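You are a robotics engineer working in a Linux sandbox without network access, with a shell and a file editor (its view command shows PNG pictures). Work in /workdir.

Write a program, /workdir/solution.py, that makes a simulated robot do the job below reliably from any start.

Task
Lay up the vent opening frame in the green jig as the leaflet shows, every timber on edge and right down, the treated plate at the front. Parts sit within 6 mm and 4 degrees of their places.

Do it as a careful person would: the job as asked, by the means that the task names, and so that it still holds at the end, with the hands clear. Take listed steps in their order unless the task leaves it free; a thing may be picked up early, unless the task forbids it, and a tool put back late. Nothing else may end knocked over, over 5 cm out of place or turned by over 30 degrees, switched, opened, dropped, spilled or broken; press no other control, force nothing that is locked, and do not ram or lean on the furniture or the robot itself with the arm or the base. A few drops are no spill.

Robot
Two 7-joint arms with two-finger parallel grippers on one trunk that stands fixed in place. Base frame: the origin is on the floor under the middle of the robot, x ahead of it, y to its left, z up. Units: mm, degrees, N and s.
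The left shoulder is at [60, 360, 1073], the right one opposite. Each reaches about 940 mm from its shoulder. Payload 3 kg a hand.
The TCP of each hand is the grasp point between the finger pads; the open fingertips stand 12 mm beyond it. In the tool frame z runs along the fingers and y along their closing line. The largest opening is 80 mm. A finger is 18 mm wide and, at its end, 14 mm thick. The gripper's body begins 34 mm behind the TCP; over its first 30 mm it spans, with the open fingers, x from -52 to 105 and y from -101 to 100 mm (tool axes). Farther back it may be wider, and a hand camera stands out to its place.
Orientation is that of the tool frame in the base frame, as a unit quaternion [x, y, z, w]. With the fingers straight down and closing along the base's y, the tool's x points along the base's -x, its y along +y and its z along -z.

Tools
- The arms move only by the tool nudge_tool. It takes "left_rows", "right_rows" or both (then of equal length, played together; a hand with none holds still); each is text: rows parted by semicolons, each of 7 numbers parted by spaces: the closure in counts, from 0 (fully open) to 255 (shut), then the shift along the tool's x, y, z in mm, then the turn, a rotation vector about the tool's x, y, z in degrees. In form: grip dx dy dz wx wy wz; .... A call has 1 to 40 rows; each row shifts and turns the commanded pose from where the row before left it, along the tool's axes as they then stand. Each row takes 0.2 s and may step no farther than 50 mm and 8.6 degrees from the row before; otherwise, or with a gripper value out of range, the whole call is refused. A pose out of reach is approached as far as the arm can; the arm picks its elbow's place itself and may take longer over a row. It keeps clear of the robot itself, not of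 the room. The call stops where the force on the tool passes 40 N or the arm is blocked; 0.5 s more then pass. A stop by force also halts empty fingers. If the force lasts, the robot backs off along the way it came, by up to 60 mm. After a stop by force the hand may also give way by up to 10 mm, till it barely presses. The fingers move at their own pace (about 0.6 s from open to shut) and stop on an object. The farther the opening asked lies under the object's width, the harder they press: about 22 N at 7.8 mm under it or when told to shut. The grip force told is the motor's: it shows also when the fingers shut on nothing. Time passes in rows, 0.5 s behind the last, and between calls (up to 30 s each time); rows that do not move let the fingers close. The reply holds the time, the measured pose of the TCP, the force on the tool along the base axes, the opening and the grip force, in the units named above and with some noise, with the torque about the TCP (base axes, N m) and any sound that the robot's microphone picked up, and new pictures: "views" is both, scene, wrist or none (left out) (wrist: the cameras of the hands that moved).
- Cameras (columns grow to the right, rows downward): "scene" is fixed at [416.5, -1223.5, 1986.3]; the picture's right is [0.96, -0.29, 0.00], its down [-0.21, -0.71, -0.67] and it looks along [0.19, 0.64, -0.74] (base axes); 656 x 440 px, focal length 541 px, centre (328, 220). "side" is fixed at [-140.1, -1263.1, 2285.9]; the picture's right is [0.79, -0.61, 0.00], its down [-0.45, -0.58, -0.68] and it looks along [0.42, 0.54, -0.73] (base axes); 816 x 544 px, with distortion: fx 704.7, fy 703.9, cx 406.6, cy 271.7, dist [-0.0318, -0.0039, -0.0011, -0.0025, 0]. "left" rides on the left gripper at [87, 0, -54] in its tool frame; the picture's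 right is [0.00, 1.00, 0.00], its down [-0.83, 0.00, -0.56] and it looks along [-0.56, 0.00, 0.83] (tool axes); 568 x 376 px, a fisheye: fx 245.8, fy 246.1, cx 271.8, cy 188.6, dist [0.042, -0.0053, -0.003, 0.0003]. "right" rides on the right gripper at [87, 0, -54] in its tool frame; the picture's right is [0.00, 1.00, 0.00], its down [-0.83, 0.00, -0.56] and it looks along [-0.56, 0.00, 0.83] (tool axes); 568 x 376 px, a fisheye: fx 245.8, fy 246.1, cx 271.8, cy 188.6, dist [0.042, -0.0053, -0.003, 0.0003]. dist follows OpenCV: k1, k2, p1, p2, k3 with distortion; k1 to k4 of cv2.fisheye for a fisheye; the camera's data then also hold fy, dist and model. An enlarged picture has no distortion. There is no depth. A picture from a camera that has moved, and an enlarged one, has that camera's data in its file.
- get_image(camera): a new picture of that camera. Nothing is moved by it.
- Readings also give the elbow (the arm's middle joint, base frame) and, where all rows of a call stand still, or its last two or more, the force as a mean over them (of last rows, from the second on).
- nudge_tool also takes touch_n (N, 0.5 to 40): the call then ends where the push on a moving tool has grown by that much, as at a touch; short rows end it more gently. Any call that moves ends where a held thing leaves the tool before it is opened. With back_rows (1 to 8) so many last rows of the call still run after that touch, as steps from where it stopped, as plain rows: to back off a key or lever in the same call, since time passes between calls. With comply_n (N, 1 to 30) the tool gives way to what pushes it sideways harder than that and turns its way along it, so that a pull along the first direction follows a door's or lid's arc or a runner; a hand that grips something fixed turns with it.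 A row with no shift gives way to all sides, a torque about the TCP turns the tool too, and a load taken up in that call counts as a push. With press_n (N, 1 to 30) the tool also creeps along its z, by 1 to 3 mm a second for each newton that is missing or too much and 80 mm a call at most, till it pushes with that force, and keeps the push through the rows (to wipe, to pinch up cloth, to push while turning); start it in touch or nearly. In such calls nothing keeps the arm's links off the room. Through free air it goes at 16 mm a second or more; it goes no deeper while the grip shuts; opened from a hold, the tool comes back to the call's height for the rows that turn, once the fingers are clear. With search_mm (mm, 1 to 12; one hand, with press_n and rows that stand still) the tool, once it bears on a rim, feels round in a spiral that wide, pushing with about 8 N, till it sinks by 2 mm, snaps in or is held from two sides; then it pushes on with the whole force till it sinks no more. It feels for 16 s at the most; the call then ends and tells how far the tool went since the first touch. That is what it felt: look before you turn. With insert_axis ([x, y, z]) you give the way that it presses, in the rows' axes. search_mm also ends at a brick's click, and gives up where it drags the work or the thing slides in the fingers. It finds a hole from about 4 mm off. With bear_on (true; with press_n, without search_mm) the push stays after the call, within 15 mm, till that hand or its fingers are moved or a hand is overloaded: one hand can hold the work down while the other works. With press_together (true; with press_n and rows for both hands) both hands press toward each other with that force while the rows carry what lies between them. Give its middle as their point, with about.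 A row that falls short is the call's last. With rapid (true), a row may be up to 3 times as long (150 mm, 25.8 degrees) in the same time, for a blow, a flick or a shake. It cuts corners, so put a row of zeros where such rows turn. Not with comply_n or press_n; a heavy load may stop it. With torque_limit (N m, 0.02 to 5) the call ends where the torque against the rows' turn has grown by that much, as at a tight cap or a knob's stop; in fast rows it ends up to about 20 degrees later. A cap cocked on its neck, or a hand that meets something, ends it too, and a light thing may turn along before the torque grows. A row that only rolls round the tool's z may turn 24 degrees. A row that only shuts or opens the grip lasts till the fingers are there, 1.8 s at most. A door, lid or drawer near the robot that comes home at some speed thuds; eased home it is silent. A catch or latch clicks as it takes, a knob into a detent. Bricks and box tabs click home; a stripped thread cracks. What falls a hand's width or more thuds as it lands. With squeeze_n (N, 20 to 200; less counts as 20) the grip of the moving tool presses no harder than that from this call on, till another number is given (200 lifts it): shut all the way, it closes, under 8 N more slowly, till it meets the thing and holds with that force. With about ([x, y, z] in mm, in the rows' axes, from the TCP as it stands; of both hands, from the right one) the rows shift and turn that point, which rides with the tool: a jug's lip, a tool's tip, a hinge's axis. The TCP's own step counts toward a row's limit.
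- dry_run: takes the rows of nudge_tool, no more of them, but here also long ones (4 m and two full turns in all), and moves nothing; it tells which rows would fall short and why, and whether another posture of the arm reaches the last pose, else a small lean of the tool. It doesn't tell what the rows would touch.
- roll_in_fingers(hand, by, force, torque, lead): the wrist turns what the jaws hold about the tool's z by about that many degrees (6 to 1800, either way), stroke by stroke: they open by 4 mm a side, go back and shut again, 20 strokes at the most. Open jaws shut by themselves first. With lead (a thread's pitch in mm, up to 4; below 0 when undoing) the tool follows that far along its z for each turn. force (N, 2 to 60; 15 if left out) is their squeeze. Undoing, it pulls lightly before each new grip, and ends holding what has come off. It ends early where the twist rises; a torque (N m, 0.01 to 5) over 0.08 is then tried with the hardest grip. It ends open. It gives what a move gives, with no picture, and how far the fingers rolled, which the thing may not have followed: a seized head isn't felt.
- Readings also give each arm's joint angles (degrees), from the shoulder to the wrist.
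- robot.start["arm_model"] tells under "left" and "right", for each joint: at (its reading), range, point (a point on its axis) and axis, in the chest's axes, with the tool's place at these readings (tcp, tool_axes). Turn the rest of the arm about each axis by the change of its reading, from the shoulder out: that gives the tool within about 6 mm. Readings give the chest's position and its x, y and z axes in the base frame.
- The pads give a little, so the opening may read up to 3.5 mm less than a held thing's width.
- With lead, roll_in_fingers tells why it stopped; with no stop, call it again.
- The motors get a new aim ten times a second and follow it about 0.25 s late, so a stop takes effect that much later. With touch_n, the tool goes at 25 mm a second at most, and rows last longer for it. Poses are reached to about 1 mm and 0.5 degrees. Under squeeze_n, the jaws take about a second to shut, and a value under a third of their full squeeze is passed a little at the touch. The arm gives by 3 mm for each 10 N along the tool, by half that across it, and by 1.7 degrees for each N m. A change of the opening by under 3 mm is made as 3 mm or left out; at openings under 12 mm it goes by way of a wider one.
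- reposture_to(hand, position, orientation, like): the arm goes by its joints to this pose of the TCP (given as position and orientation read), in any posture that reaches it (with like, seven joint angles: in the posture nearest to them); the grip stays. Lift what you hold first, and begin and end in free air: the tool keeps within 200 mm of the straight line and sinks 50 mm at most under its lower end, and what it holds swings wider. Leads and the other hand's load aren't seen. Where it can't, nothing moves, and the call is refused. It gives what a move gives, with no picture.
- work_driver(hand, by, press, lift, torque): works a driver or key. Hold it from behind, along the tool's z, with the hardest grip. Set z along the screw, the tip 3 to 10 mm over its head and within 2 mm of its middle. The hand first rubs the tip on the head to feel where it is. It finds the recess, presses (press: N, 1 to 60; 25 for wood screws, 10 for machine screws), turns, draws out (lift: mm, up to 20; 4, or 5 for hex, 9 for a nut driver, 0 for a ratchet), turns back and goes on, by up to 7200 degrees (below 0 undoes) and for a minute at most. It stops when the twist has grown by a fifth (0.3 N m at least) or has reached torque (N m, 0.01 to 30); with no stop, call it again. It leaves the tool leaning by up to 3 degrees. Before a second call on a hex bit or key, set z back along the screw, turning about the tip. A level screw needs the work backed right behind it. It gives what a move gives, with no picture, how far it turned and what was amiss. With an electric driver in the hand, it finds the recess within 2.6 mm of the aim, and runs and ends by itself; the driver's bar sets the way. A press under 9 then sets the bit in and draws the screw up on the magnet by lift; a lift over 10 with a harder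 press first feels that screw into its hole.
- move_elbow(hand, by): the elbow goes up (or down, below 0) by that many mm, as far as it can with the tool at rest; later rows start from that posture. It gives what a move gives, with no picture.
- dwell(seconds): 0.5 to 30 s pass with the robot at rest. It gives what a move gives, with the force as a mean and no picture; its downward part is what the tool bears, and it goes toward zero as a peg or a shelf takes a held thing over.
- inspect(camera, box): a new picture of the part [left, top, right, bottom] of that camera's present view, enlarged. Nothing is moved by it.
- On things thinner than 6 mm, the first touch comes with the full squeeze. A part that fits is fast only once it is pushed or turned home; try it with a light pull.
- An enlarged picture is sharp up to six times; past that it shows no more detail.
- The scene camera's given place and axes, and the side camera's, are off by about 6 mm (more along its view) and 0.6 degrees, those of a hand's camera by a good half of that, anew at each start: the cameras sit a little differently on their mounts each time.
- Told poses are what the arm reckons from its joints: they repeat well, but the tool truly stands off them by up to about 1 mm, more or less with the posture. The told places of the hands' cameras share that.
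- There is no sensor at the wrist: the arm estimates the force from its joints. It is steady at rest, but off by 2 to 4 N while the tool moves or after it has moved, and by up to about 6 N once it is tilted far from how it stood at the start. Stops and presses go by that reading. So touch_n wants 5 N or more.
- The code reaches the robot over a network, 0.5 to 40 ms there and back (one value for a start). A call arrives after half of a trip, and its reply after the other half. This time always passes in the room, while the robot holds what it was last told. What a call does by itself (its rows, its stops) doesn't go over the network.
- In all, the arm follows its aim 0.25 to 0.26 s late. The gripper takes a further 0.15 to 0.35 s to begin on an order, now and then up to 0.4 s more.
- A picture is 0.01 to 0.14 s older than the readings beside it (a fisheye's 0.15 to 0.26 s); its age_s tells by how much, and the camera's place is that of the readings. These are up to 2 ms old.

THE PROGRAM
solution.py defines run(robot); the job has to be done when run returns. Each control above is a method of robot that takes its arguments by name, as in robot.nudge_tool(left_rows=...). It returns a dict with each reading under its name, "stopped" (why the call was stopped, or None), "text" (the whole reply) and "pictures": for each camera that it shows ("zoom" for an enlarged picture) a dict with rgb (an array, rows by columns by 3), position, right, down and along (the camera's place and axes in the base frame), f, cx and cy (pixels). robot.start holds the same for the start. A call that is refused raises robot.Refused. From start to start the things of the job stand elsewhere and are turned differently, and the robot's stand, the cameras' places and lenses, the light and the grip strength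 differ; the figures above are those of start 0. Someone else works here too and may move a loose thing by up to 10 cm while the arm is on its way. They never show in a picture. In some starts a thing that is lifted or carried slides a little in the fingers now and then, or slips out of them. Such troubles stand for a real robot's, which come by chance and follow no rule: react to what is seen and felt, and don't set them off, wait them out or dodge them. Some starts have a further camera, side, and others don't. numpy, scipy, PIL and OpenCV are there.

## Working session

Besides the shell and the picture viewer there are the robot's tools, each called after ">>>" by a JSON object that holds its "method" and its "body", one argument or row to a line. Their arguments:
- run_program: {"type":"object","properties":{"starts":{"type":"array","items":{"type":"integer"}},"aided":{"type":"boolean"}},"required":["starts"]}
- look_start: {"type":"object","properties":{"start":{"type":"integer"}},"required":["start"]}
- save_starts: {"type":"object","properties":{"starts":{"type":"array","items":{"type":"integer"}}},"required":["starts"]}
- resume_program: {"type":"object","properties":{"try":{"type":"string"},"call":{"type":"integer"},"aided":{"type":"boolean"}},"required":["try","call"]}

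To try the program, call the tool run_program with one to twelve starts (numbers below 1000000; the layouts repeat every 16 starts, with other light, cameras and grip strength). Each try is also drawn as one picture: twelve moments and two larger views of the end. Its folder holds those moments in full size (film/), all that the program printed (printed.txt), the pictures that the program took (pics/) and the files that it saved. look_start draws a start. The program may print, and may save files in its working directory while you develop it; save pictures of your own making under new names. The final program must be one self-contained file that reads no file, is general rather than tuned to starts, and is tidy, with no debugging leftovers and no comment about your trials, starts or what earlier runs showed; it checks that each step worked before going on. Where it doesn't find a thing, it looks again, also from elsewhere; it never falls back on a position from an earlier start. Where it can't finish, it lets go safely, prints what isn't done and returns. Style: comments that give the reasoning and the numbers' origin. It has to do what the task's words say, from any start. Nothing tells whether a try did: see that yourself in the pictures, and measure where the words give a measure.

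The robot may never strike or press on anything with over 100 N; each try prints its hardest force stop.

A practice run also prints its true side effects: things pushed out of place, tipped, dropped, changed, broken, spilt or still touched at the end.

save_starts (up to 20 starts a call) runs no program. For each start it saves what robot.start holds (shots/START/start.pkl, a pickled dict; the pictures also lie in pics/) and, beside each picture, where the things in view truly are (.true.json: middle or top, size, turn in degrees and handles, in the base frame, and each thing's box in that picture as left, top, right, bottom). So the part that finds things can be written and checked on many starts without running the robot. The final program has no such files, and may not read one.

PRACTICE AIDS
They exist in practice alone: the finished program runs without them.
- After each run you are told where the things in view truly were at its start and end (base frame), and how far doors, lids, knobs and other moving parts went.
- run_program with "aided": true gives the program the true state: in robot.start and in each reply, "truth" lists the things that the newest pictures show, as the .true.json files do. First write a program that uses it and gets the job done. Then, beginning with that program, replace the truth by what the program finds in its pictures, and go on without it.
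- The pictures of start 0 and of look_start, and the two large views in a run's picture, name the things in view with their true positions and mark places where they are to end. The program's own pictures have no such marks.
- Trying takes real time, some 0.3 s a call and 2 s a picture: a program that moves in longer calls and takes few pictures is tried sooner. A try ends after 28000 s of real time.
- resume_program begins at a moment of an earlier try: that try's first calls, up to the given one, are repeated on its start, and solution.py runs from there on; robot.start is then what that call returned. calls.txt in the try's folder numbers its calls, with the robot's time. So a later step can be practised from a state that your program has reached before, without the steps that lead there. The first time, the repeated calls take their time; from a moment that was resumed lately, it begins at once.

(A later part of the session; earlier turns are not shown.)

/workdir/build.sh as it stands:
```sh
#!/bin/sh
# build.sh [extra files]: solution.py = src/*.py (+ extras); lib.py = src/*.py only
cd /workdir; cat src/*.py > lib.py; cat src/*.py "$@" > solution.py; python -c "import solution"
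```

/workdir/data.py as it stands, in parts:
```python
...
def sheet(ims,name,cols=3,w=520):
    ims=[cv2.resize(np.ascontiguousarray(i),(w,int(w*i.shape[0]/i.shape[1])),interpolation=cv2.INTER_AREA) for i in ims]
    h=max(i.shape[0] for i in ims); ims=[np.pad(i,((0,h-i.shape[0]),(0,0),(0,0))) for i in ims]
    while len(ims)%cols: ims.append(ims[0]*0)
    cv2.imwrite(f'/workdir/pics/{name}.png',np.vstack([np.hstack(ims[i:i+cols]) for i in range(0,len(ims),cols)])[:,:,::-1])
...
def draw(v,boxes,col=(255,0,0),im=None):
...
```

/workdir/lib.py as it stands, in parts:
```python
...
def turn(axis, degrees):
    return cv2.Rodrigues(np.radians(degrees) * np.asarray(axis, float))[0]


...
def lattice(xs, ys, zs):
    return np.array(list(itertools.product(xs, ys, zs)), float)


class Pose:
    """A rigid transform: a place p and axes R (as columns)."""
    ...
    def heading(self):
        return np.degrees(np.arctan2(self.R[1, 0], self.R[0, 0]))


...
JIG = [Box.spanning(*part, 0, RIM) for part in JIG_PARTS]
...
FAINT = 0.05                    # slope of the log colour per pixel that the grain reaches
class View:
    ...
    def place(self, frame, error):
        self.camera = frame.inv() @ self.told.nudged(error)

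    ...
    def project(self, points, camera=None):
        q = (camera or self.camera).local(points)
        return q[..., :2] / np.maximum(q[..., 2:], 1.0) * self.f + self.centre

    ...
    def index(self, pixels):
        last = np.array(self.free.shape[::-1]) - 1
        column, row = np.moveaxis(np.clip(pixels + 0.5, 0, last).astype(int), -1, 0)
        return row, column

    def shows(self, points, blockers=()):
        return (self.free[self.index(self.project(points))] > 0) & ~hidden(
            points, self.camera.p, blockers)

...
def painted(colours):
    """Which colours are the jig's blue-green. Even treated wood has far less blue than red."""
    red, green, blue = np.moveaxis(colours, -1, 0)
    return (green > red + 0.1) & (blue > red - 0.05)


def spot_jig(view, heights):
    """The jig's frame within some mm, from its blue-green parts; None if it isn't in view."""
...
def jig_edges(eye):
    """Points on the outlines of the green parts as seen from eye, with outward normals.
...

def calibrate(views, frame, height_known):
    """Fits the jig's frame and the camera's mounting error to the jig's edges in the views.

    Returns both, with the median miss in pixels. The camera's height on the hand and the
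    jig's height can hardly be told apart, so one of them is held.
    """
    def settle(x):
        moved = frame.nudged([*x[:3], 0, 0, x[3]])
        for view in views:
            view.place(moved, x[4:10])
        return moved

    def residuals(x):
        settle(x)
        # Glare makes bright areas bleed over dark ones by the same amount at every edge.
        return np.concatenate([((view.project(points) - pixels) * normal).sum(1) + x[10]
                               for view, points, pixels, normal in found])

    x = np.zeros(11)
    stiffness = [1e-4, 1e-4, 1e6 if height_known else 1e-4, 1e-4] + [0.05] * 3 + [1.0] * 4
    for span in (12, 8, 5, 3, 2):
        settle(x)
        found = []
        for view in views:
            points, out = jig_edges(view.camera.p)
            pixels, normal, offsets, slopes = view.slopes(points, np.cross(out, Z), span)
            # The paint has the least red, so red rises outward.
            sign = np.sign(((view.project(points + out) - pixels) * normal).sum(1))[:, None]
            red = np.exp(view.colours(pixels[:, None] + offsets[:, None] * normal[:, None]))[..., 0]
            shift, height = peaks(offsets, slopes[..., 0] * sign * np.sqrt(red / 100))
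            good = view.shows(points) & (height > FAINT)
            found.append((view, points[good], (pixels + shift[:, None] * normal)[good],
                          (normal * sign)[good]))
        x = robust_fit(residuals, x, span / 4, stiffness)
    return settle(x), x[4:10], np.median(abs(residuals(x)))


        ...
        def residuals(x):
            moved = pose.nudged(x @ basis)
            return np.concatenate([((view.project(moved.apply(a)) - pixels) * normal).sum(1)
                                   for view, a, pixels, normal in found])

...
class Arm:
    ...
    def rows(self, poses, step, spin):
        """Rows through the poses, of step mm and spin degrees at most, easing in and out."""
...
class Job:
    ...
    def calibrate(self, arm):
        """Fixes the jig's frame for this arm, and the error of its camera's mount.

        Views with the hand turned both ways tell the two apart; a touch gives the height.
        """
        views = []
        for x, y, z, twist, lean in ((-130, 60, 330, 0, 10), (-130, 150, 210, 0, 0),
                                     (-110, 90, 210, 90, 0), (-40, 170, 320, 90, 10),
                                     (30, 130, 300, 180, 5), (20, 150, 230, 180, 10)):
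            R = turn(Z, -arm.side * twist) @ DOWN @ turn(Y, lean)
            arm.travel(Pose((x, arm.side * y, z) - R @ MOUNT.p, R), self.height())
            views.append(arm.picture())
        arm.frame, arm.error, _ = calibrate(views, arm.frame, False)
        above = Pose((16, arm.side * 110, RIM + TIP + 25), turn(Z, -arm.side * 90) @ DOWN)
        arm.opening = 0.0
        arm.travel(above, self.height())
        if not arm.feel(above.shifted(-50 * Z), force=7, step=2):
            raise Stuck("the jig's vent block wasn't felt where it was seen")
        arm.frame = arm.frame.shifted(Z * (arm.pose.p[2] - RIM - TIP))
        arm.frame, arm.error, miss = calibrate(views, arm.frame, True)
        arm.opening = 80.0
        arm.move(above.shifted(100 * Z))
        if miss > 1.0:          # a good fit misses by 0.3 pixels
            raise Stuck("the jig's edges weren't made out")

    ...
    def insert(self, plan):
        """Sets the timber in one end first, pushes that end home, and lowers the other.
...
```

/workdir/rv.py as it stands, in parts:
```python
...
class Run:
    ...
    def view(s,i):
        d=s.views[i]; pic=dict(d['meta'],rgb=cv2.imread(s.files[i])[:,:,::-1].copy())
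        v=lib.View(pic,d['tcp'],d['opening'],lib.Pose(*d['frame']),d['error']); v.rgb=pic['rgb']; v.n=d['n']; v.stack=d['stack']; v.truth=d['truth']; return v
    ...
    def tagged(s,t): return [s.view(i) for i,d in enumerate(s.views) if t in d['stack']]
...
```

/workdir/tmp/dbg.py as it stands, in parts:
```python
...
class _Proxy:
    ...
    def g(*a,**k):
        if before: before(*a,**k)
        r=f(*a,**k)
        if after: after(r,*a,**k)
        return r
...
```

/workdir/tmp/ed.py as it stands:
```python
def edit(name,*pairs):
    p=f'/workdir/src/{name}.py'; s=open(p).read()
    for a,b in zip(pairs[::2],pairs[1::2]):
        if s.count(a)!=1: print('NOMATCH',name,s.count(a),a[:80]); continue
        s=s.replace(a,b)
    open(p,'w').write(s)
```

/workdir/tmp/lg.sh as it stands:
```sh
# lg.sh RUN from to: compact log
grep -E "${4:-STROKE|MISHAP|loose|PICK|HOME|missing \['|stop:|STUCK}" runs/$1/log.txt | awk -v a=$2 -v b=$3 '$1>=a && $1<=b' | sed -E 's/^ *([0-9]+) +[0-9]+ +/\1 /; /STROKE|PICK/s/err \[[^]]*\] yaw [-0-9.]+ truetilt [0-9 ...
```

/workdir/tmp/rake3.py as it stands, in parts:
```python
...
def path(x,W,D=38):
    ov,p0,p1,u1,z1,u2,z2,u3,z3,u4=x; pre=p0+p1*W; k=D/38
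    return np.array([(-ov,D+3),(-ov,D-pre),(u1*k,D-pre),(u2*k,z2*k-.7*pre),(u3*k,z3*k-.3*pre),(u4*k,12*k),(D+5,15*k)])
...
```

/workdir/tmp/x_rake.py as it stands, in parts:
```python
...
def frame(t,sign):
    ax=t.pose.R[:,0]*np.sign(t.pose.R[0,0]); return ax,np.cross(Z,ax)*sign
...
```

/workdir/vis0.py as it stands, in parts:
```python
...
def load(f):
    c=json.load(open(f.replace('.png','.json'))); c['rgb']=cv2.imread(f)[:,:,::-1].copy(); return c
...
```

```bash
cd /workdir; ./build.sh; cat > tmp/cal_eval.py <<'E'
import sys; sys.path.insert(0,'/workdir')
import numpy as np, lib, rv, glob, os, pickle, time
from lib import *
np.set_printoptions(suppress=True,linewidth=200,precision=1)
os.chdir('/workdir')
out={}
for f in sorted(glob.glob('runs/*/dbg.pkl')):
    d=os.path.dirname(f)
    try: r=rv.Run(d)
    except Exception as e: continue
    idx=[i for i,v in enumerate(r.views) if 'calibrate' in v['stack']]; j=[i for i,v in enumerate(r.views) if 'find_jig' in v['stack']]
    if len(idx)!=12 or not j or len(r.files)!=len(r.views) or not r.states: continue
    A=r.states[0]['arms']; v0=r.view(j[-1]); t=time.time(); fr=spot_jig(v0,range(740,901,20))
    print(os.path.basename(d),len(j),fr.p-(711,-150,818),round(fr.heading(),1),'|',A['right'][0]-(711,-150,818),round(Pose(R=A['right'][1]).heading(),2),A['right'][2],A['left'][0]-(711,-150,818),A['left'][2],flush=True)
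    out[os.path.basename(d)]=(j[-1],idx,fr.p,fr.R)
pickle.dump(out,open('tmp/cal_set.pkl','wb'))
E
OMP_NUM_THREADS=1 python tmp/cal_eval.py
```

```text
044_start46 1 [  0.5   5.3 -18. ] 0.0 | [-0.1  0.8  0.3] 0.09 [-0.5  1.7 -0.6  0.  -0.1 -0.4] [0.3 0.1 0.4] [2.3 2.5 0.9 0.2 0.3 0.2]
044_start47 1 [-3.3  0.5  2. ] 0.0 | [0.  0.3 0.3] -0.05 [ 1.1  0.5  3.7  0.1 -0.4  0.3] [-0.1  0.5  0.1] [ 0.1 -1.5  3.8 -0.1 -0.1 -0.3]
044_start48 1 [ 0.5 -3.1  2. ] 0.0 | [ 0.3 -1.4 -0.6] -0.0 [ 2.6 -0.4  5.   0.3  0.1 -0.2] [ 0.1 -0.5  0.3] [-1.1 -1.   5.7  0.3 -0.1 -0. ]
044_start49 1 [  3.1   9.1 -18. ] 0.0 | [-0.1  0.2 -0. ] -0.07 [-1.7  0.8 -1.   0.1 -0.3  0.1] [0.4 0.4 0.3] [-0.  -0.   3.9  0.4  0.1 -0.5]
044_start50 1 [ -4.4   4.1 -18. ] 0.0 | [-0.4  0.  -0. ] 0.01 [ 0.3  0.8 -3.2 -0.6 -0.2 -0. ] [-0.2  0.1 -1. ] [-0.7  1.3 -3.4 -0.1 -0.1 -0.2]
044_start51 1 [ -4.1  -3.8 -18. ] 0.0 | [-0.3  0.1  0.2] 0.03 [ 1.7  3.5 -0.2  0.   0.3 -0.3] [0.1 0.3 0. ] [-1.1 -0.3  2.9 -0.4  0.1  0.1]
044_start52 1 [ -3.    0.3 -18. ] 0.0 | [-0.3 -0.4 -0.4] -0.08 [-1.7  0.3  0.8 -0.3 -0.   0.1] [0.3 0.1 0.2] [ 1.7 -3.2 -1.  -0.2  0.3 -0. ]
044_start53 1 [ 1.9 -1.9  2. ] 0.0 | [ 0.2 -0.4  0.1] 0.02 [ 4.6 -3.6  2.   0.1 -0.2 -0.4] [-0.2 -0.9  0. ] [ 2.6 -2.8  3.9 -0.4  0.2 -0.4]
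046_start64 1 [ -0.3   3.8 -18. ] 0.0 | [-0.6  0.7 -0.3] 0.17 [ 1.2  3.3  0.2  0.2  0.  -0.2] [ 0.1 -0.1  0.3] [ 4.3  0.2 -3.   0.2 -0.  -0.2]
046_start65 1 [  0.1   5.8 -18. ] 0.0 | [ 1.  19.1  0.6] 0.03 [ 0.1  0.5  0.1 -0.1 -0.3 -0.1] [ 1.2 19.7  0.7] [ 4.4  1.3 -1.   0.3 -0.1 -0. ]
046_start66 1 [ 1.4 -1.8  2. ] 0.0 | [0.4 0.3 0.7] 0.12 [ 0.1 -3.3  2.6  0.1  0.4 -0.1] [1.2 0.8 0.5] [-0.9 -0.   1.8  0.3  0.1 -0. ]
046_start67 1 [  1.5   2.4 -18. ] 0.0 | [ 0.   0.2 -0.4] 0.05 [ 2.5  0.5  0.7  0.  -0.1  0.3] [ 0.4  1.2 -0.5] [ 1.1 -1.2  5.6 -0.1 -0.3 -0.1]
046_start68 1 [-0.2  1.   2. ] 0.0 | [-0.2  0.3  0.2] 0.14 [-1.4 -2.7 -1.4 -0.1 -0.2 -0.3] [ 0.2  0.7 -0.2] [-2.5  2.  -0.5 -0.2 -0.1  0.1]
046_start69 1 [  0.1   5.4 -18. ] 0.0 | [-0.2 -0.5 -0.1] -0.03 [-2.3  3.1 -2.3 -0.1  0.   0.3] [ 0.1  0.3 -0.4] [-3.1  0.3 -3.9 -0.   0.2  0.1]
046_start70 1 [  1.3   2.  -18. ] 0.0 | [-0.9  0.7 -0.5] 0.14 [-3.2 -2.3 -0.1 -0.   0.2 -0.3] [0.1 0.3 0.3] [ 5.4 -0.9 -1.1  0.2 -0.4  0.4]
046_start73 1 [-4.8  0.   2. ] 0.0 | [-0.6 -0.1 -0.5] -0.0 [-1.2  0.6  7.1  0.   0.2  0.1] [-1.  -0.  -0.6] [-1.1  0.8  2.7  0.3  0.2  0.3]
```

```bash
cd /workdir/tmp; cat > e1.py <<'E'
from ed import edit
edit('c_view',
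'''def calibrate(views, frame, height_known):
    """Fits the jig's frame and the camera's mounting error to the jig's edges in the views.

    Returns both, with the median miss in pixels. The camera's height on the hand and the
    jig's height can hardly be told apart, so one of them is held.
    """
''',
'''def centre_on_paint(views, frame):
    """Shifts the frame by up to 30 mm, to where the jig's outlines have paint inside them only.

    The fit of the edges must start from there, or it may take one edge for its neighbour.
    """
    shifts, score = lattice(*[range(-30, 31, 3)] * 2, range(-30, 31, 6)), 0
    for view in views:
        view.place(frame, np.zeros(6))
        points, out = (rows[::3] for rows in jig_edges(view.camera.p))
        paint = painted(view.log).astype(int)
        inner, outer = (view.index(view.project(points + way * out + shifts[:, None]))
                        for way in (-4, 4))
        score += ((paint[inner] - paint[outer]) * view.free[inner] * view.free[outer]).sum(1)
    return frame @ Pose(shifts[score.argmax()])


def calibrate(views, frame, height_known):
    """Fits the jig's frame and the camera's mounting error to the jig's edges in the views.

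    Returns both, and the share of the edges that it meets within a pixel, along x or along y,
    whichever is less. The camera's height on the hand and the jig's height can hardly be told
    apart, so one of them is held.
    """
''',
'''        found = []
        for view in views:
            points, out = jig_edges(view.camera.p)
''','''        found, met, across = [], [], []
        for view in views:
            points, out = jig_edges(view.camera.p)
''',
'''            good = view.shows(points) & (height > FAINT)
''','''            shown = view.shows(points)
            good = shown & (height > FAINT)
            met += list((good & (abs(shift) < 1))[shown])
            across += list(abs(out[shown, :2]))
''',
'''    return settle(x), x[4:10], np.median(abs(residuals(x)))
''','''    return settle(x), x[4:10], min(np.array(met) @ across / np.sum(across, 0))
''')
E
python e1.py; cd ..; ./build.sh; cat > tmp/cal_t.py <<'E'
import sys; sys.path.insert(0,'/workdir')
import numpy as np, lib, rv, glob, os, pickle, time
from lib import *
np.set_printoptions(suppress=True,linewidth=200,precision=1)
os.chdir('/workdir'); S=pickle.load(open('tmp/cal_set.pkl','rb')); rng=np.random.default_rng(0); T=np.array((711,-150,818))
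for d,(j,idx,p,R) in S.items():
    r=rv.Run(d)
    for h in (0,1):
        V=[r.view(i) for i in idx[6*h:6*h+6]]; o=[]
        for k in range(3):
            f=Pose(p,R) if k==0 else Pose(T+rng.uniform(-1,1,3)*25,turn(Z,rng.uniform(-1.5,1.5)))
            t=time.time(); g=centre_on_paint(V,f); t=time.time()-t; fr,e,q=calibrate(V,g,False); o.append(f'{g.p-T} {fr.p-T} {q:.2f}')
        fr,e,q=calibrate(V,Pose(T+(0,19,0)),False); fr2,e,q2=calibrate(V,Pose(T+(19,0,0)),False)
        print(d,h,' | '.join(o),f'{t:.1f}s  off: {fr.p-T} {q:.2f} {fr2.p-T} {q2:.2f}',flush=True)
E
OMP_NUM_THREADS=1 python tmp/cal_t.py
```

```text
044_start46 0 [ 0.5 -0.7 -6. ] [-0.2  0.8 -1. ] 0.64 | [ 1.2  0.6 -5. ] [-0.2  0.8 -1. ] 0.64 | [ 0.9 -0.5 -6.7] [-0.2  0.8 -1. ] 0.64 0.5s  off: [-0.2 19.5 -0.4] 0.35 [ 17.5   1.  -24.4] 0.14
044_start46 1 [-2.5  2.3  0. ] [0.3 0.1 0.3] 0.68 | [-1.4 -2.2 -2.2] [0.3 0.1 0.3] 0.68 | [ 0.3  1.  -0.5] [0.3 0.1 0.3] 0.68 0.6s  off: [ 0.3 19.8 -1.2] 0.18 [ 17.9   0.8 -12.9] 0.25
044_start47 0 [-0.3  0.5  2. ] [-0.3  0.4 -4.2] 0.61 | [ 0.1 -0.9  2. ] [-0.3  0.4 -4.2] 0.61 | [ 0.3 -0.6  2.5] [-0.3  0.4 -4.2] 0.62 0.6s  off: [-0.3 19.2 -4.3] 0.34 [ 17.8   0.5 -26.5] 0.16
044_start47 1 [-0.3  0.5  2. ] [-0.1  0.5  0.1] 0.65 | [-0.4  0.   0.9] [-0.1  0.5  0.1] 0.66 | [0.2 1.6 3.4] [-0.1  0.5  0.1] 0.66 0.5s  off: [-0.  19.9 -0.3] 0.17 [ 16.8   0.6 -13.2] 0.22
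044_start48 0 [ 0.5 -0.1  2. ] [ 0.2 -1.4 -2.3] 0.59 | [ 2.6 -1.1  1.3] [ 0.2 -1.4 -2.3] 0.59 | [ 2.1 -1.5  3.7] [ 0.2 -1.4 -2.3] 0.59 0.6s  off: [ 0.2 17.3 -2.3] 0.36 [ 18.2  -2.2 -15.1] 0.20
044_start48 1 [ 0.5 -3.1  2. ] [ 0.1 -0.6 -0.7] 0.49 | [ 0.6 -2.9  4.7] [ 0.1 -0.6 -0.7] 0.50 | [ 0.7 -1.4  4.4] [ 0.1 -0.6 -0.7] 0.50 0.5s  off: [ 0.1 18.5 -2.1] 0.14 [ 17.5   0.1 -12.3] 0.24
044_start49 0 [ 0.1  0.1 -6. ] [-0.2  0.2 -2.5] 0.57 | [-0.   1.3 -3.6] [-0.2  0.2 -2.5] 0.57 | [-1.8 -0.7 -2.2] [-0.2  0.2 -2.5] 0.57 0.6s  off: [-0.1 19.1 -2.1] 0.34 [ 17.4  -0.2 -24.5] 0.15
044_start49 1 [0.1 0.1 6. ] [ 0.4  0.4 -0.1] 0.65 | [ 0.2 -0.3  4.5] [ 0.4  0.4 -0.1] 0.65 | [ 1.2 -0.   3.5] [ 0.4  0.4 -0.1] 0.65 0.6s  off: [ 0.2 19.8 -1.5] 0.15 [ 17.6   0.9 -11. ] 0.24
044_start50 0 [ -1.4  -1.9 -12. ] [-0.5  0.1 -1.3] 0.53 | [-0.9 -0.2 -9. ] [-0.5  0.1 -1.3] 0.53 | [ -1.2   1.4 -11.5] [-0.5  0.1 -1.3] 0.53 0.5s  off: [-0.4 18.9 -0.8] 0.34 [18.2  0.   2.2] 0.08
044_start50 1 [-1.4  1.1 -6. ] [-0.3  0.1 -4.2] 0.53 | [-0.1  1.7 -6. ] [-0.3  0.1 -4.2] 0.53 | [-0.   0.8 -7.6] [-0.3  0.1 -4.2] 0.53 0.6s  off: [-0.2 19.9 -5. ] 0.12 [18.2 -0.  -0.6] 0.11
044_start51 0 [ 1.9 -0.8 -6. ] [-0.3  0.1 -0. ] 0.68 | [ 3.9 -0.3 -4.5] [-0.3  0.1 -0. ] 0.68 | [ 2.  -0.1 -1.4] [-0.3  0.1 -0. ] 0.68 0.5s  off: [-0.  19.   0.6] 0.41 [18.5  0.1  1.4] 0.20
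044_start51 1 [-1.1  2.2  0. ] [0.1 0.3 0.6] 0.70 | [ 2.   3.  -2.6] [0.1 0.3 0.6] 0.70 | [0.2 0.8 0.1] [0.1 0.3 0.6] 0.70 0.6s  off: [ 0.1 19.8  0.1] 0.16 [ 17.4   0.8 -14.5] 0.24
044_start52 0 [-0.   0.3 -6. ] [-0.3 -0.4 -0.2] 0.62 | [-2.2 -0.1 -4.5] [-0.3 -0.4 -0.2] 0.62 | [-1.3  1.6 -2.9] [-0.3 -0.4 -0.2] 0.62 0.5s  off: [-0.2 18.3 -0.2] 0.37 [ 18.7  -0.5 -14.9] 0.07
044_start52 1 [-0.  -2.7  0. ] [0.3 0.1 0.2] 0.57 | [-2.6 -0.8 -2.9] [0.3 0.1 0.2] 0.57 | [-2.3 -0.9 -0.3] [0.3 0.1 0.2] 0.57 0.6s  off: [ 0.2 19.6 -1.2] 0.14 [ 17.3   0.3 -11.2] 0.22
044_start53 0 [1.9 1.1 2. ] [ 0.  -0.4 -4.5] 0.71 | [ 1.9 -0.2  0.9] [ 0.  -0.4 -4.5] 0.71 | [ 3.9 -3.3  5.1] [ 0.  -0.4 -4.5] 0.71 0.6s  off: [ 0.  18.6 -4.8] 0.39 [ 17.9  -1.  -15.7] 0.19
044_start53 1 [-1.1 -1.9  2. ] [-0.2 -0.9 -0. ] 0.57 | [-1.8 -0.5 -0.7] [-0.2 -0.9 -0. ] 0.57 | [-2.9 -1.   1.4] [-0.2 -0.9 -0. ] 0.57 0.5s  off: [-0.2 18.6 -1. ] 0.12 [ 16.7  -0.5 -11.1] 0.22
046_start64 0 [-0.3  0.8 -6. ] [-0.7  0.7 -3.2] 0.67 | [-0.8  1.5 -7.7] [-0.7  0.7 -3.2] 0.68 | [ 0.5  0.1 -4.6] [-0.7  0.7 -3.2] 0.67 0.5s  off: [-0.6 19.5 -2.6] 0.37 [ 17.4   0.2 -25.8] 0.14
046_start64 1 [-0.3 -5.2 -6. ] [ 0.1 -0.1  1. ] 0.59 | [-2.2 -5.6 -7. ] [ 0.1 -0.1  1. ] 0.60 | [-3.5 -4.2 -6.6] [ 0.1 -0.1  1. ] 0.60 0.6s  off: [ 0.  19.4 -0.2] 0.16 [ 17.4   0.3 -11.4] 0.19
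046_start65 0 [ 0.1 -0.2 -6. ] [ 0.7  0.2 -2.4] 0.39 | [-1.4  2.6 -4.8] [ 0.7  0.2 -2.4] 0.38 | [ 1.6 -1.6 -6.5] [ 0.7  0.2 -2.4] 0.38 0.5s  off: [ 0.8 19.1 -1. ] 0.25 [ 18.1  -0.  -22.6] 0.17
046_start65 1 [ 0.1 -3.2 -6. ] [ 1.1 -0.1 -0.6] 0.62 | [ 0.  -1.1 -5.3] [ 1.1 -0.1 -0.6] 0.63 | [-1.5 -3.1 -5.8] [ 1.1 -0.1 -0.6] 0.62 0.5s  off: [ 0.8 19.2 -4. ] 0.10 [ 18.    0.1 -17.2] 0.17
046_start66 0 [1.4 1.2 2. ] [ 0.3  0.3 -1.1] 0.50 | [-0.1  2.6  5.4] [ 0.3  0.3 -1.1] 0.51 | [1.6 2.2 0.5] [ 0.3  0.3 -1.1] 0.50 0.5s  off: [ 0.4 19.1 -0.2] 0.28 [ 18.4  -0.6 -14.1] 0.21
046_start66 1 [1.4 1.2 2. ] [1.2 0.8 0.4] 0.81 | [ 1.1  0.1 -1.8] [1.2 0.8 0.4] 0.81 | [ 2.6 -0.7  1. ] [1.2 0.8 0.4] 0.81 0.5s  off: [ 1.  20.3 -0.8] 0.19 [ 18.2   1.2 -10.4] 0.23
046_start67 0 [ 1.5  2.4 -6. ] [-0.1  0.3 -2.6] 0.57 | [-0.3  1.8 -2.7] [-0.1  0.3 -2.6] 0.57 | [-0.1 -0.8 -5.9] [-0.1  0.3 -2.6] 0.57 0.5s  off: [ 0.1 19.  -1.8] 0.34 [ 18.3   0.7 -23.6] 0.12
046_start67 1 [ 1.5 -0.6  0. ] [ 0.4  1.2 -1.3] 0.69 | [1.3 4.2 0.8] [ 0.4  1.2 -1.3] 0.69 | [0.1 0.9 2.7] [ 0.4  1.2 -1.3] 0.69 0.5s  off: [ 0.3 20.9 -2.1] 0.20 [ 17.4   1.7 -13.2] 0.25
046_start68 0 [-0.2  4.  -4. ] [-0.2  0.4 -0.5] 0.81 | [-1.9  3.4  0.1] [-0.2  0.4 -0.5] 0.81 | [-0.6  1.7 -0.1] [-0.2  0.4 -0.5] 0.81 0.5s  off: [-0.2 19.1 -0.8] 0.34 [ 17.7  -0.6 -14.4] 0.19
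046_start68 1 [-0.2  1.  -4. ] [ 0.1  0.7 -1.1] 0.73 | [ 0.3  2.2 -3.4] [ 0.1  0.7 -1.1] 0.73 | [ 0.8  2.2 -6.9] [ 0.1  0.7 -1.1] 0.73 0.5s  off: [ 0.2 20.8 -2.4] 0.21 [18.7  0.6  1.1] 0.19
046_start69 0 [-2.9 -0.6 -6. ] [-0.3 -0.5 -1.7] 0.55 | [ -0.1   0.2 -10.1] [-0.3 -0.5 -1.7] 0.55 | [-0.9 -0.8 -8.6] [-0.3 -0.5 -1.7] 0.55 0.5s  off: [-0.3 18.3 -1.4] 0.32 [18.4 -0.4  1.3] 0.16
046_start69 1 [ 0.1 -0.6 -6. ] [ 0.1  0.3 -1.4] 0.74 | [ 0.7 -1.6 -3.4] [ 0.1  0.3 -1.4] 0.74 | [ 0.1 -3.2 -3.3] [ 0.1  0.3 -1.4] 0.74 0.5s  off: [ 0.1 19.7 -3. ] 0.22 [ 18.    0.7 -14.6] 0.23
046_start70 0 [-1.7  2.   0. ] [-1.   0.7 -1.4] 0.72 | [ 0.3  1.  -0.2] [-1.   0.7 -1.4] 0.72 | [-0.3 -0.1 -1.5] [-1.   0.7 -1.4] 0.72 0.5s  off: [-0.8 19.5 -1.1] 0.38 [ 17.2   1.3 -23.9] 0.11
046_start70 1 [ 1.3 -1.   0. ] [ 0.   0.3 -2. ] 0.76 | [ 0.4 -3.5 -2.4] [ 0.   0.3 -2. ] 0.76 | [ 0.2  0.8 -0.6] [ 0.   0.3 -2. ] 0.76 0.5s  off: [-0.1 19.7 -3.4] 0.21 [ 18.1   0.1 -17.3] 0.14
046_start73 0 [-1.8  0.   2. ] [-0.6 -0.2  0.6] 0.63 | [-0.9 -0.9  3. ] [-0.6 -0.2  0.6] 0.63 | [ 0.8 -1.2  1.8] [-0.6 -0.2  0.6] 0.63 0.5s  off: [-0.3 18.6  1.6] 0.40 [ 17.5  -1.4 -11.9] 0.21
046_start73 1 [-1.8 -3.  -4. ] [-1.  -0.   0.7] 0.56 | [-0.9 -1.4  0.1] [-1.  -0.   0.7] 0.57 | [ 0.6 -0.8 -0.7] [-1.  -0.   0.7] 0.57 0.5s  off: [-0.7 20.3  0.4] 0.15 [ 16.8   0.1 -17.5] 0.18
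```

```bash
cd /workdir/tmp; cat > e1.py <<'E'
from ed import edit
edit('c_view',
'''    Returns both, and the share of the edges that it meets within a pixel, along x or along y,
    whichever is less. The camera's height on the hand and the jig's height can hardly be told
    apart, so one of them is held.
''','''    Returns both, with the median miss in pixels. The camera's height on the hand and the
    jig's height can hardly be told apart, so one of them is held.
''',
'''        found, met, across = [], [], []
''','''        found = []
''',
'''            shown = view.shows(points)
            good = shown & (height > FAINT)
            met += list((good & (abs(shift) < 1))[shown])
            across += list(abs(out[shown, :2]))
''','''            good = view.shows(points) & (height > FAINT)
''',
'''min(np.array(met) @ across / np.sum(across, 0))
''','''np.median(abs(residuals(x)))
''')
edit('g_job',
'''        arm.frame, arm.error, _ = calibrate(views, arm.frame, False)
''','''        rough = centre_on_paint(views, arm.frame)
        arm.frame, arm.error, _ = calibrate(views, rough, False)
''',
'''        if miss > 1.0:          # a good fit misses by 0.3 pixels
''','''        # A good fit misses by 0.3 pixels and agrees with the paint within 6 mm.
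        if miss > 1.0 or abs(arm.frame.p - rough.p)[:2].max() > 12:
''')
E
python e1.py; cd ..; ./build.sh; cat > tmp/t4.py <<'E'
import sys; sys.path.insert(0,'/workdir')
import numpy as np, lib, rv, cv2
from lib import *; from data import sheet,draw
r=rv.Run('046_start65'); V=r.tagged('calibrate'); 
for h in (0,1):
    W=V[6*h:6*h+6]; fr,e,m=calibrate(W,centre_on_paint(W,Pose((711,-144,800))),False); print(fr.p,e,m)
sheet([draw(v,JIG) for v in V[:3]+V[6:9]],'a',3,420)
E
OMP_NUM_THREADS=1 python tmp/t4.py
```

```text
[ 711.65457329 -149.77386161  815.57573527] [ 0.33547118 -1.10342204  2.59496776 -0.08148946 -0.25261886 -0.21623227] 0.25208991890819554
[ 712.09250103 -150.11914227  817.38854945] [ 4.24153469  0.92271581  0.07942103  0.30087381 -0.04967684 -0.0187153 ] 0.2344931125665668
```

View /workdir/pics/a.png

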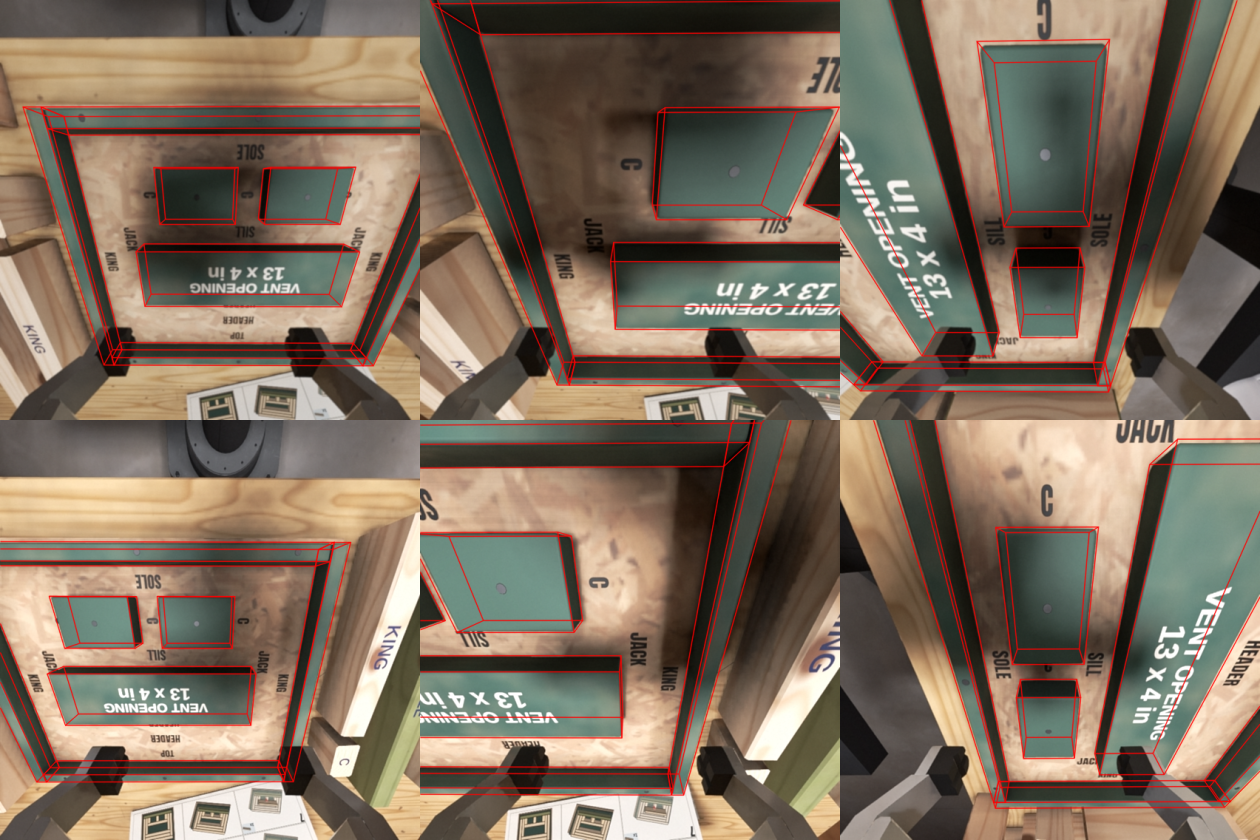

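```bash
cd /workdir; cat src/d_timbers.py; sh tmp/lg.sh 046_start70 0 9999 'MISHAP|RESCAN|loose|missing|STUCK|leaflet|PICK|STROKE' | tail -50
```

```text
# ---------------------------------------------------------------- finding timbers

CLEAR = 0.25                    # least clarity of a timber's edges for it to count as seen
BACKED = 0.25                   # least backing for it to count as found


@functools.lru_cache(None)
def outline(kind, most=16):
    """Points along a timber's 12 edges, in its own frame; at most so many on each.

    With them come the edge's direction, the normals of its two faces and its chamfer.
    A cripple is a short length of 2x4 with its grain, and so its chamfers, upright.
    """
    half, grain, rows = Box.timber(kind).half, 2 if kind == "cripple" else 0, []
    for axis, s, t in itertools.product(range(3), (-1, 1), (-1, 1)):
        along, one, other = np.roll(np.eye(3), -axis, 0) * [[1], [s], [t]]
        reach = half[axis] - 7
        for u in np.linspace(-reach, reach, int(np.clip(reach / 7 * most / 16, most / 4, most))):
            rows.append([(one + other) * half + u * along, along, one, other,
                         np.full(3, CHAMFER * (axis == grain))])
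    return np.array(rows).transpose(1, 0, 2)


def evidence(kind, p, R, views, blockers=(), only=slice(None)):
    """For each pose (p, R): the support that the views give each edge point, and its weight.

    The edges round the upper face count most: the others are often shaded or covered. A ridge
    between two faces that take the light alike shows only where it is part of the silhouette.
    """
    points, along, one, other, chamfer = (a[only] for a in outline(kind))
    turned = R.transpose(0, 2, 1)
    points = (points - 0.4 * chamfer * (one + other)) @ turned + p[:, None]
    along, one, other = along @ turned, one @ turned, other @ turned
    total, count, contrast = 0.0, 0.0, (one - other)[..., 2] ** 2
    for view in views:
        sight = view.camera.p - points
        support, seen = view.support(points, along)
        first, second = (sight * one).sum(-1) > 0, (sight * other).sum(-1) > 0
        seen &= first | second
        if blockers:
            # An edge that already belongs to a blocker can't be counted again.
            covered = hidden(points.reshape(-1, 3), view.camera.p, blockers, margin=3, skip=0)
            seen &= ~covered.reshape(seen.shape)
        seen = seen * np.where(first & second, np.minimum(1.3 * contrast, 1), 1)
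        total, count = total + support * seen, count + seen
    upper = np.maximum(one[..., 2], other[..., 2]) > 0.6
    return total / (count + 1e-9), np.minimum(count, 2) * np.where(upper, 0.5, 0.15)


def log_odds(support):
    """An edge that is seen speaks for a pose, and one that is missing strongly against it."""
    return np.log((support + 0.1) / 0.4)


def merit(kind, p, R, views, blockers=()):
    support, weight = evidence(kind, p, R, views, blockers)
    _, along, *_ = outline(kind)
    # The ends alone tell the kinds apart, so they weigh more than their length.
    stretch = np.where(along[:, 0] > 0, LENGTH[kind] / (along[:, 0] > 0).sum() * 4, 20.0)
    return (log_odds(support) * weight * stretch).sum(-1)


def girth(kind):
    return 2 * (LENGTH[kind] + HIGH)


def backing(timber, views, blockers):
    """The merit for each mm of outline: 0.7 if it is clear, up to 0.2 if made of other edges."""
    kind, pose = timber.kind, timber.pose
    return merit(kind, pose.p[None], pose.R[None], views, blockers)[0] / girth(kind)


def refine(timber, views, blockers=(), spans=(6, 4, 2.5), free=(0, 1, 2, 3, 4, 5), most=16):
    """Moves the timber till its edges lie on those in the views.

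    Only the free ones of its six motions are fitted. Also returns the clarity (0 to 1) of
    the faintest of the four edges round its upper face; three of them must be in view.
    """
    points, along, one, other, chamfer = outline(timber.kind, most)
    pose, basis = timber.pose, np.eye(6)[list(free)]
    for span in spans:
        found, hits, looks = [], np.zeros(len(points)), np.zeros(len(points))
        upper = np.maximum(one @ pose.R[2], other @ pose.R[2]) > 0.6
        for view in views:
            sight = unit(pose.local(view.camera.p) - points)
            first, second = ((sight * face).sum(1, keepdims=True) for face in (one, other))
            # A chamfer has two edges. Both are looked for together, if both can be seen.
            a, b = points - chamfer * other, points - chamfer * one
            bevel = first + second > 0
            a, b = np.where(bevel | (first > 0), a, b), np.where(bevel | (second > 0), b, a)
            seen = (np.maximum(first, second)[:, 0] > 0.03) & view.shows(pose.apply(a), blockers)
            if not seen.any():
                continue
            way = along[seen] @ pose.R.T
            pixels, normal, offsets, slopes = view.slopes(pose.apply(a[seen]), way, span)
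            twin = view.slopes(pose.apply(b[seen]), way, span)[3]
            strength = sum(np.sqrt(np.linalg.norm(s, axis=-1)) for s in (slopes, twin)) / 2
            shift, height = peaks(offsets, strength)
            sure = height ** 4 / (height ** 4 + FAINT ** 2)
            hits[seen] += sure
            looks[seen] += 1
            found.append((view, a[seen], pixels + shift[:, None] * normal,
                          normal * (sure * np.where(upper[seen], 1.0, 0.5))[:, None]))
        if not found:
            return timber, 0.0

        def residuals(x):
            moved = pose.nudged(x @ basis)
            return np.concatenate([((view.project(moved.apply(a)) - pixels) * normal).sum(1)
                                   for view, a, pixels, normal in found])

        pose = pose.nudged(robust_fit(residuals, np.zeros(len(basis)), span / 4, 0.1) @ basis)
    axis = abs(pose.R[2]).argmax()
    face = (one + other)[:, axis] * pose.R[2, axis] > 0
    # A ridge, or a joint with a flush neighbour, may hardly show: it has the benefit of the doubt.
    flush = distances(pose.apply(points + 5 * (one + other)) - 9 * Z, [TABLE, *blockers]) < 0
    hits = np.maximum(hits, 0.3 * looks * (flush | (abs((one - other) @ pose.R[2]) < 0.5)))
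    edges = [face & ((one + other) @ way > 0) for i in range(3) if i != axis
             for way in (np.eye(3)[i], -np.eye(3)[i])]
    clarities = [hits[edge].sum() / looks[edge].sum() for edge in edges if looks[edge].sum() > 1]
    return timber.at(pose), min(clarities) if len(clarities) > 2 else 0.0


def straight_edges(views, region):
    """The straight edges within the region that several views agree on, best first.

    An edge in one view spans a plane; two such planes meet in a line, which the other
    views must bear out. Each comes as its two end points.
    """
    fans = []
    for view in views:
        gray = np.clip((view.log[..., 1:].mean(-1) - 2.5) * 80, 0, 255).astype(np.uint8)
        ends = cv2.createLineSegmentDetector(cv2.LSD_REFINE_STD, 0.8, 0.6, 1.0).detect(gray)[0]
        ends = np.zeros((0, 2, 2)) if ends is None else ends.reshape(-1, 2, 2)
        long = np.linalg.norm(ends[:, 0] - ends[:, 1], axis=1) > 22
        fans.append(unit(view.rays(ends[long & (view.free[view.index(ends.mean(1))] > 0)])))
    lines = []
    for (one, rays), (other, others) in itertools.permutations(zip(views, fans), 2):
        normals = unit(np.cross(others[:, 0], others[:, 1]))
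        depth = (normals @ (other.camera.p - one.camera.p)) / (rays @ normals.T + 1e-9)
        ends = one.camera.p + depth.transpose(0, 2, 1)[..., None] * rays[:, None]
        sight = unit(ends.mean(2) - other.camera.p)
        spread = (others[:, 0] * others[:, 1]).sum(-1)
        within = (sight[..., None, :] * others).sum(-1).min(-1) > spread
        across = abs(unit(np.cross(rays[:, 0], rays[:, 1])) @ normals.T) < np.cos(np.radians(6))
        inside = (abs(region.pose.local(ends)) < region.half).all((-1, -2))
        level = abs(unit(ends[:, :, 1] - ends[:, :, 0])[..., 2]) < 0.7
        lines.append(ends[within & across & inside & level])
    lines = np.concatenate(lines)
    way = lines[:, 1:] - lines[:, :1]
    points = lines[:, :1] + np.linspace(0, 1, 10)[:, None] * way
    agreed = sum((support - 0.4) * seen for support, seen in
                 (view.support(points, unit(way)) for view in views)).mean(1)
    worth = agreed * np.sqrt(np.linalg.norm(way[:, 0], axis=1))
    kept = []
    while len(kept) < 150 and len(worth) and worth.max() > 1.5:
        start, end = lines[worth.argmax()]
        kept.append((start, end))
        beside = np.linalg.norm(np.cross(lines - start, unit(end - start)), axis=-1).max(1)
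        apart = np.linalg.norm(lines.mean(1) - (start + end) / 2, axis=1)
        worth[(beside < 6) & (apart < np.linalg.norm(end - start) / 2 + 10)] = 0
    return kept


def guesses(kind, start, end, views):
    """The best poses of a timber that has this line as one of its edges."""
    half, way, middle = Box.timber(kind).half, unit(end - start), (start + end) / 2
    side = unit(np.cross(Z, way))
    rolls = np.array([turn(way, roll) @ axes_from(way, side) for roll in range(0, 360, 5)])
    for axis in (0, 2) if kind == "cripple" else (0,):
        if np.linalg.norm(end - start) > 2 * half[axis] + 25:
            continue
        R = np.tile(np.roll(rolls, axis, 2), (2, 1, 1))
        corner = np.repeat(np.roll([[0, 1, 1], [0, -1, 1]], axis, 1), len(rolls), 0) * (half - 1)
        p = middle - (R @ corner[..., None])[..., 0]
        points, along, *_ = outline(kind)
        near = (along[:, axis] > 0) & (abs(points[:, axis]) < 60)
        support, weight = evidence(kind, p, R, views, only=near)
        score = ((support - 0.3) * weight).sum(1)
        score[p[:, 2] - abs(R[:, 2]) @ half < BENCH - 10] = -np.inf
        score[::18] *= 1.2      # most timbers end up on a face
        for _ in range(3):
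            k = score.argmax()
            if score[k] > 0:
                slid = p[k] + np.outer(np.arange(-half[axis], half[axis], 3.0), way)
                merits = merit(kind, slid, np.tile(R[k], (len(slid), 1, 1)), views)
                yield merits.max(), Pose(slid[merits.argmax()], R[k])
            score[np.linalg.norm(p - p[k], axis=1) < 15] = -np.inf


def by_outline(kinds, views, region):
    """Guesses at timbers that stand on the bench.

    The edges of all views are laid over each other in the plane of the upper face, and
    its rectangle is tried at every place and heading.
    """
    step = 2.0
    size = int(2 * np.linalg.norm(region.half[:2]) / step)
    span = (np.arange(size) - size / 2) * step
    grid = np.stack(np.meshgrid(span, span, [BENCH + HIGH]), -1)[:, :, 0]
    inside = (abs(grid[..., :2]) < region.half[:2]).all(-1)
    origin = np.append(region.pose.p[:2], 0)
    odds = np.zeros((TURNS, size, size), np.float32)
    for k in range(TURNS):
        seen = [view.support(grid[inside] + origin, turn(Z, 180 * k / TURNS) @ X) for view in views]
        count = sum(free for _, free in seen)
        support = sum(support * free for support, free in seen) / np.maximum(count, 1)
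        odds[k][inside] = log_odds(support) * np.minimum(count, 2)
    hits = []
    for heading in range(180):
        warp = cv2.getRotationMatrix2D((size / 2, size / 2), heading, 1)
        ways = [cv2.warpAffine(odds[round(a * TURNS / 180) % TURNS], warp, (size, size))
                for a in (heading, heading + 90)]
        for kind in set(kinds):
            half = np.rint((Box.timber(kind).half[:2] - 1) / step).astype(int)
            score = 0.0
            for i, way in enumerate(ways):
                window = np.where(np.arange(2) == i, 2 * half[i] - 3, 1)
                # As in merit, a short side counts for at least 80 mm.
                side = cv2.blur(way, tuple(window.tolist())) * max(half[i], 20)
                score = score + np.roll(side, half[1 - i], i) + np.roll(side, -half[1 - i], i)
            for _ in range(3):
                _, best, _, (u, v) = cv2.minMaxLoc(score)
                cv2.circle(score, (u, v), 12, 0, -1)
                R = turn(Z, heading)
                middle = origin + R @ (span[u], span[v], BENCH + HIGH / 2)
                hits.append((best, kind, Pose(middle, R)))
    return distinct(hits, 8)


def distinct(hits, most):
    """Of (score, kind, pose): for each kind, the best that aren't nearly the same place."""
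    kept = {}
    for score, kind, pose in sorted(hits, key=lambda hit: -hit[0]):
        guess, others = Box.timber(kind, pose), kept.setdefault(kind, [])
        if score > 0 and len(others) < most and gaps([guess], FIXED).min() > -9 and not any(
                same_place(guess, other, 12) for other in others):
            others.append(guess)
    return [guess for others in kept.values() for guess in others]


def by_edges(kinds, views, region, known):
    """Guesses at timbers that lie anyhow, from their straight edges."""
    return distinct([(score, kind, pose) for a, b in straight_edges(views, region)
                     if gaps([Box(Pose((a + b) / 2), (0, 0, 0))], JIG + known).min() > 2
                     for kind in set(kinds) for score, pose in guesses(kind, a, b, views)
                     if gaps([Box.timber(kind, pose)], FIXED + known).min() > -9], 30)


def same_place(one, other, tolerance):
    apart = np.linalg.norm(one.corners()[:, None] - other.corners(), axis=-1)
    return apart.min(1).max() < tolerance


def levelled(timber, solids):
    """The timber turned square onto its lowest face, at rest on what is under it."""
    R = timber.pose.R
    axis = abs(R[2]).argmax()
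    up = R[:, axis] * np.sign(R[2, axis])
    square = turn(unit(np.cross(up, Z)), np.degrees(np.arccos(min(up[2], 1.0)))) @ R
    # The upper face is what was seen best, so its middle stays where it is.
    top = timber.pose.p + up * timber.half[axis]
    levels = [b.heights()[1] + 2 * timber.half[axis] for b in solids]
    top[2] = min(levels, key=lambda z: abs(z - top[2]))
    return timber.at(Pose(top - Z * timber.half[axis], square)), axis


def fits(guess, views, known):
    """The guess fitted freely and, if it is nearly level, also fitted as lying level."""
    free = refine(guess, views, JIG + known)[0] if not guess.level() else guess
    yield free
    level, axis = levelled(free, FIXED + known)
    if abs(free.pose.R[2]).max() > np.cos(np.radians(20)) and same_place(free, level, 30):
        yield refine(level, views, JIG + known, free=[(axis + 1) % 3, (axis + 2) % 3, axis + 3])[0]


def at_rest(timber, solids):
    """Whether the timber's middle lies over the places where it touches the solids."""
    skin = lattice(*(np.linspace(-half, half, int(half / 4)) for half in timber.half))
    skin = timber.pose.apply(skin[(abs(skin) > timber.half - 1).any(1)])
    feet = skin[distances(skin, solids) < 6, :2].astype(np.float32)
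    middle = timber.pose.p[:2]
    return len(feet) > 0 and cv2.pointPolygonTest(cv2.convexHull(feet), middle, True) > -12


def choose(candidates, kinds, views, known, props):
    """The best supported set of candidates that can all be there at once, and at rest.

    The props are timbers that may still be there, covered by what has fallen on them.
    """
    # Treated wood has a greenness of 0.12 and more, plain wood of 0.04 at the most. A timber
    # has paint on 0.02 of it at the most; a box made of the jig's edges has it on 0.2 and more.
    candidates = [t for t in candidates if paint_on(t, views, JIG + known) < 0.08
                  and (greenness(t, views) > 0.08) == (t.kind == "sole plate")]

    def worth(timber, others):
        if gaps([timber], FIXED + others).min() < -5:
            return 0.0
        earned = backing(timber, views, JIG + others) * (1.0 if timber.level() else 0.9)
        # One that seems to float must be very clear: it may rest on one that isn't found yet.
        return earned - 0.25 * (earned > BACKED and not at_rest(timber, [*FIXED, *others, *props]))

    def greedy(power):
        found, total, rest = [], 0.0, candidates
        while True:
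            taken = [t.kind for t in found]
            rest = [t for t in rest if taken.count(t.kind) < kinds.count(t.kind)]
            worths = np.array([worth(t, known + found) for t in rest])
            sizes = np.array([girth(t.kind) for t in rest])
            ranks = worths * sizes ** power * (worths > BACKED)
            if not ranks.any():
                return total, found
            found.append(rest.pop(ranks.argmax()))
            total += (worths * sizes)[ranks.argmax()]

    # Longest first may join two timbers into one; clearest first may take a part for the whole.
    return max(greedy(1), greedy(0), key=lambda result: result[0])[1]


def search(kinds, views, region, known, fallen, doubted=()):
    """Finds timbers of these kinds in the region: standing on the bench or, if fallen, anyhow."""
    hunches = [*doubted, *by_outline(kinds, views, region)]
    if fallen:
        hunches += by_edges(kinds, views, region, known)
    candidates = [timber for guess in hunches for timber in fits(guess, views, known)]
    return choose(candidates, kinds, views, known, doubted)


def colours_at(points, views, blockers=()):
    return np.concatenate([view.colours(view.project(points))[view.shows(points, blockers)]
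                           for view in views])


def greenness(timber, views):
    """How much green stands out on the timber's upper face, whatever the light's warmth."""
    axis = abs(timber.pose.R[2]).argmax()
    points = np.outer(np.linspace(-0.8, 0.8, 15) * timber.half[0], X)
    points[:, axis] = timber.half[axis] * np.sign(timber.pose.R[2, axis])
    colours = colours_at(timber.pose.apply(points), views)
    return np.median(colours @ (-0.5, 1, -0.5)) if len(colours) else 0.0


def paint_on(timber, views, blockers):
    """On how much of the timber's faces the views show the jig instead."""
    spread = (-1, -0.6, 0, 0.6, 1)
    points = lattice((-1, *np.linspace(-0.8, 0.8, 9), 1), spread, spread)
    points = timber.pose.apply(points[(abs(points) == 1).sum(1) == 1] * timber.half)
    colours = colours_at(points, views, [timber, *blockers])
    return painted(colours).sum() / (len(colours) + 1)


def in_fingers(held, view, pushed):
    """Where a held timber sits now, from a view in the tool's frame, and how well that fits.

    The pads fix its side faces, so it can only have swung between them, or slid down, or
    up if it was pushed. This shows in the width and taper of its top face, which is some
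    50 mm from the camera.
    """
    points, along, one, other, chamfer = outline(held.kind, 64)
    top = (np.maximum(one[:, 2], other[:, 2]) > 0) & (abs(points[:, 0]) < 150)
    upward = one[:, 2:] > 0
    outer = (points - chamfer * np.where(upward, one, other))[top]
    inner = (points - chamfer * np.where(upward, other, one))[top]
    down = -held.pose.R[:, 2]

    def best(slides, swings, skews):
        # A little sideways play takes up what is left of the camera's mounting error.
        play = np.outer(np.arange(-0.9, 1, 0.3), Y)
        moves = (np.outer(slides, down)[:, None] + play).reshape(-1, 1, 3)
        found = []
        for swing, skew in itertools.product(swings, skews):
            swung = Pose(R=turn(Y, swing) @ turn(down, skew)) @ held.pose
            way = along[top] @ swung.R.T
            outline_seen, seen = view.support(swung.apply(outer) + moves, way)
            chamfer_seen, _ = view.support(swung.apply(inner) + moves, way)
            scores = ((2 * outline_seen + chamfer_seen) * seen).sum(1) / (3 * seen.sum(1) + 30)
            k = scores.argmax()
            found.append((scores[k] * (1 - abs(swing) / 60), moves[k, 0] @ down, swing))
        return max(found)

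    _, slide, swing = best(np.arange(-8 if pushed else -1, 24, 0.5), np.arange(-15, 15.1, 0.5), [0])
    score, slide, swing = best(slide + np.arange(-2, 2.1, 0.25), swing + np.arange(-2, 2.1, 0.2),
                               np.arange(-0.6, 0.7, 0.2))
    return held.at((Pose(R=turn(Y, swing)) @ held.pose).shifted(slide * down)), score

88 leaflet [[295.0, 309], [265.0, -109]]
88 PICK left cripple [205 313 26] h3 t0 d12 L25 u-10 o52 r0 -> bench [94 322 26]
100 MISHAP FORCED drop [101 322 74]
102 RESCAN [100 322 74] ['cripple']
122 missing ['cripple']
122 RESCAN [120 360 0] ['cripple']
139 missing ['cripple']
139 RESCAN [120 120 0] ['cripple']
160 missing ['cripple']
160 RESCAN [-100 360 0] ['cripple']
181 missing ['cripple']
181 RESCAN [120 600 0] ['cripple']
202 missing ['cripple']
202 RESCAN [-100 120 0] ['cripple']
224 missing ['cripple']
224 RESCAN [-100 600 0] ['cripple']
244 missing ['cripple']
244 RESCAN [120 -120 0] ['cripple']
264 missing ['cripple']
264 RESCAN [-100 -120 0] ['cripple']
283 missing ['cripple']
283 RESCAN [120 -360 0] ['cripple']
302 missing ['cripple']
302 RESCAN [-100 -360 0] ['cripple']
319 missing ['cripple']
319 RESCAN [120 -600 0] ['cripple']
338 missing ['cripple']
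338 RESCAN [-100 -600 0] ['cripple']
353 missing ['cripple']
353 STUCK not found: cripple
```

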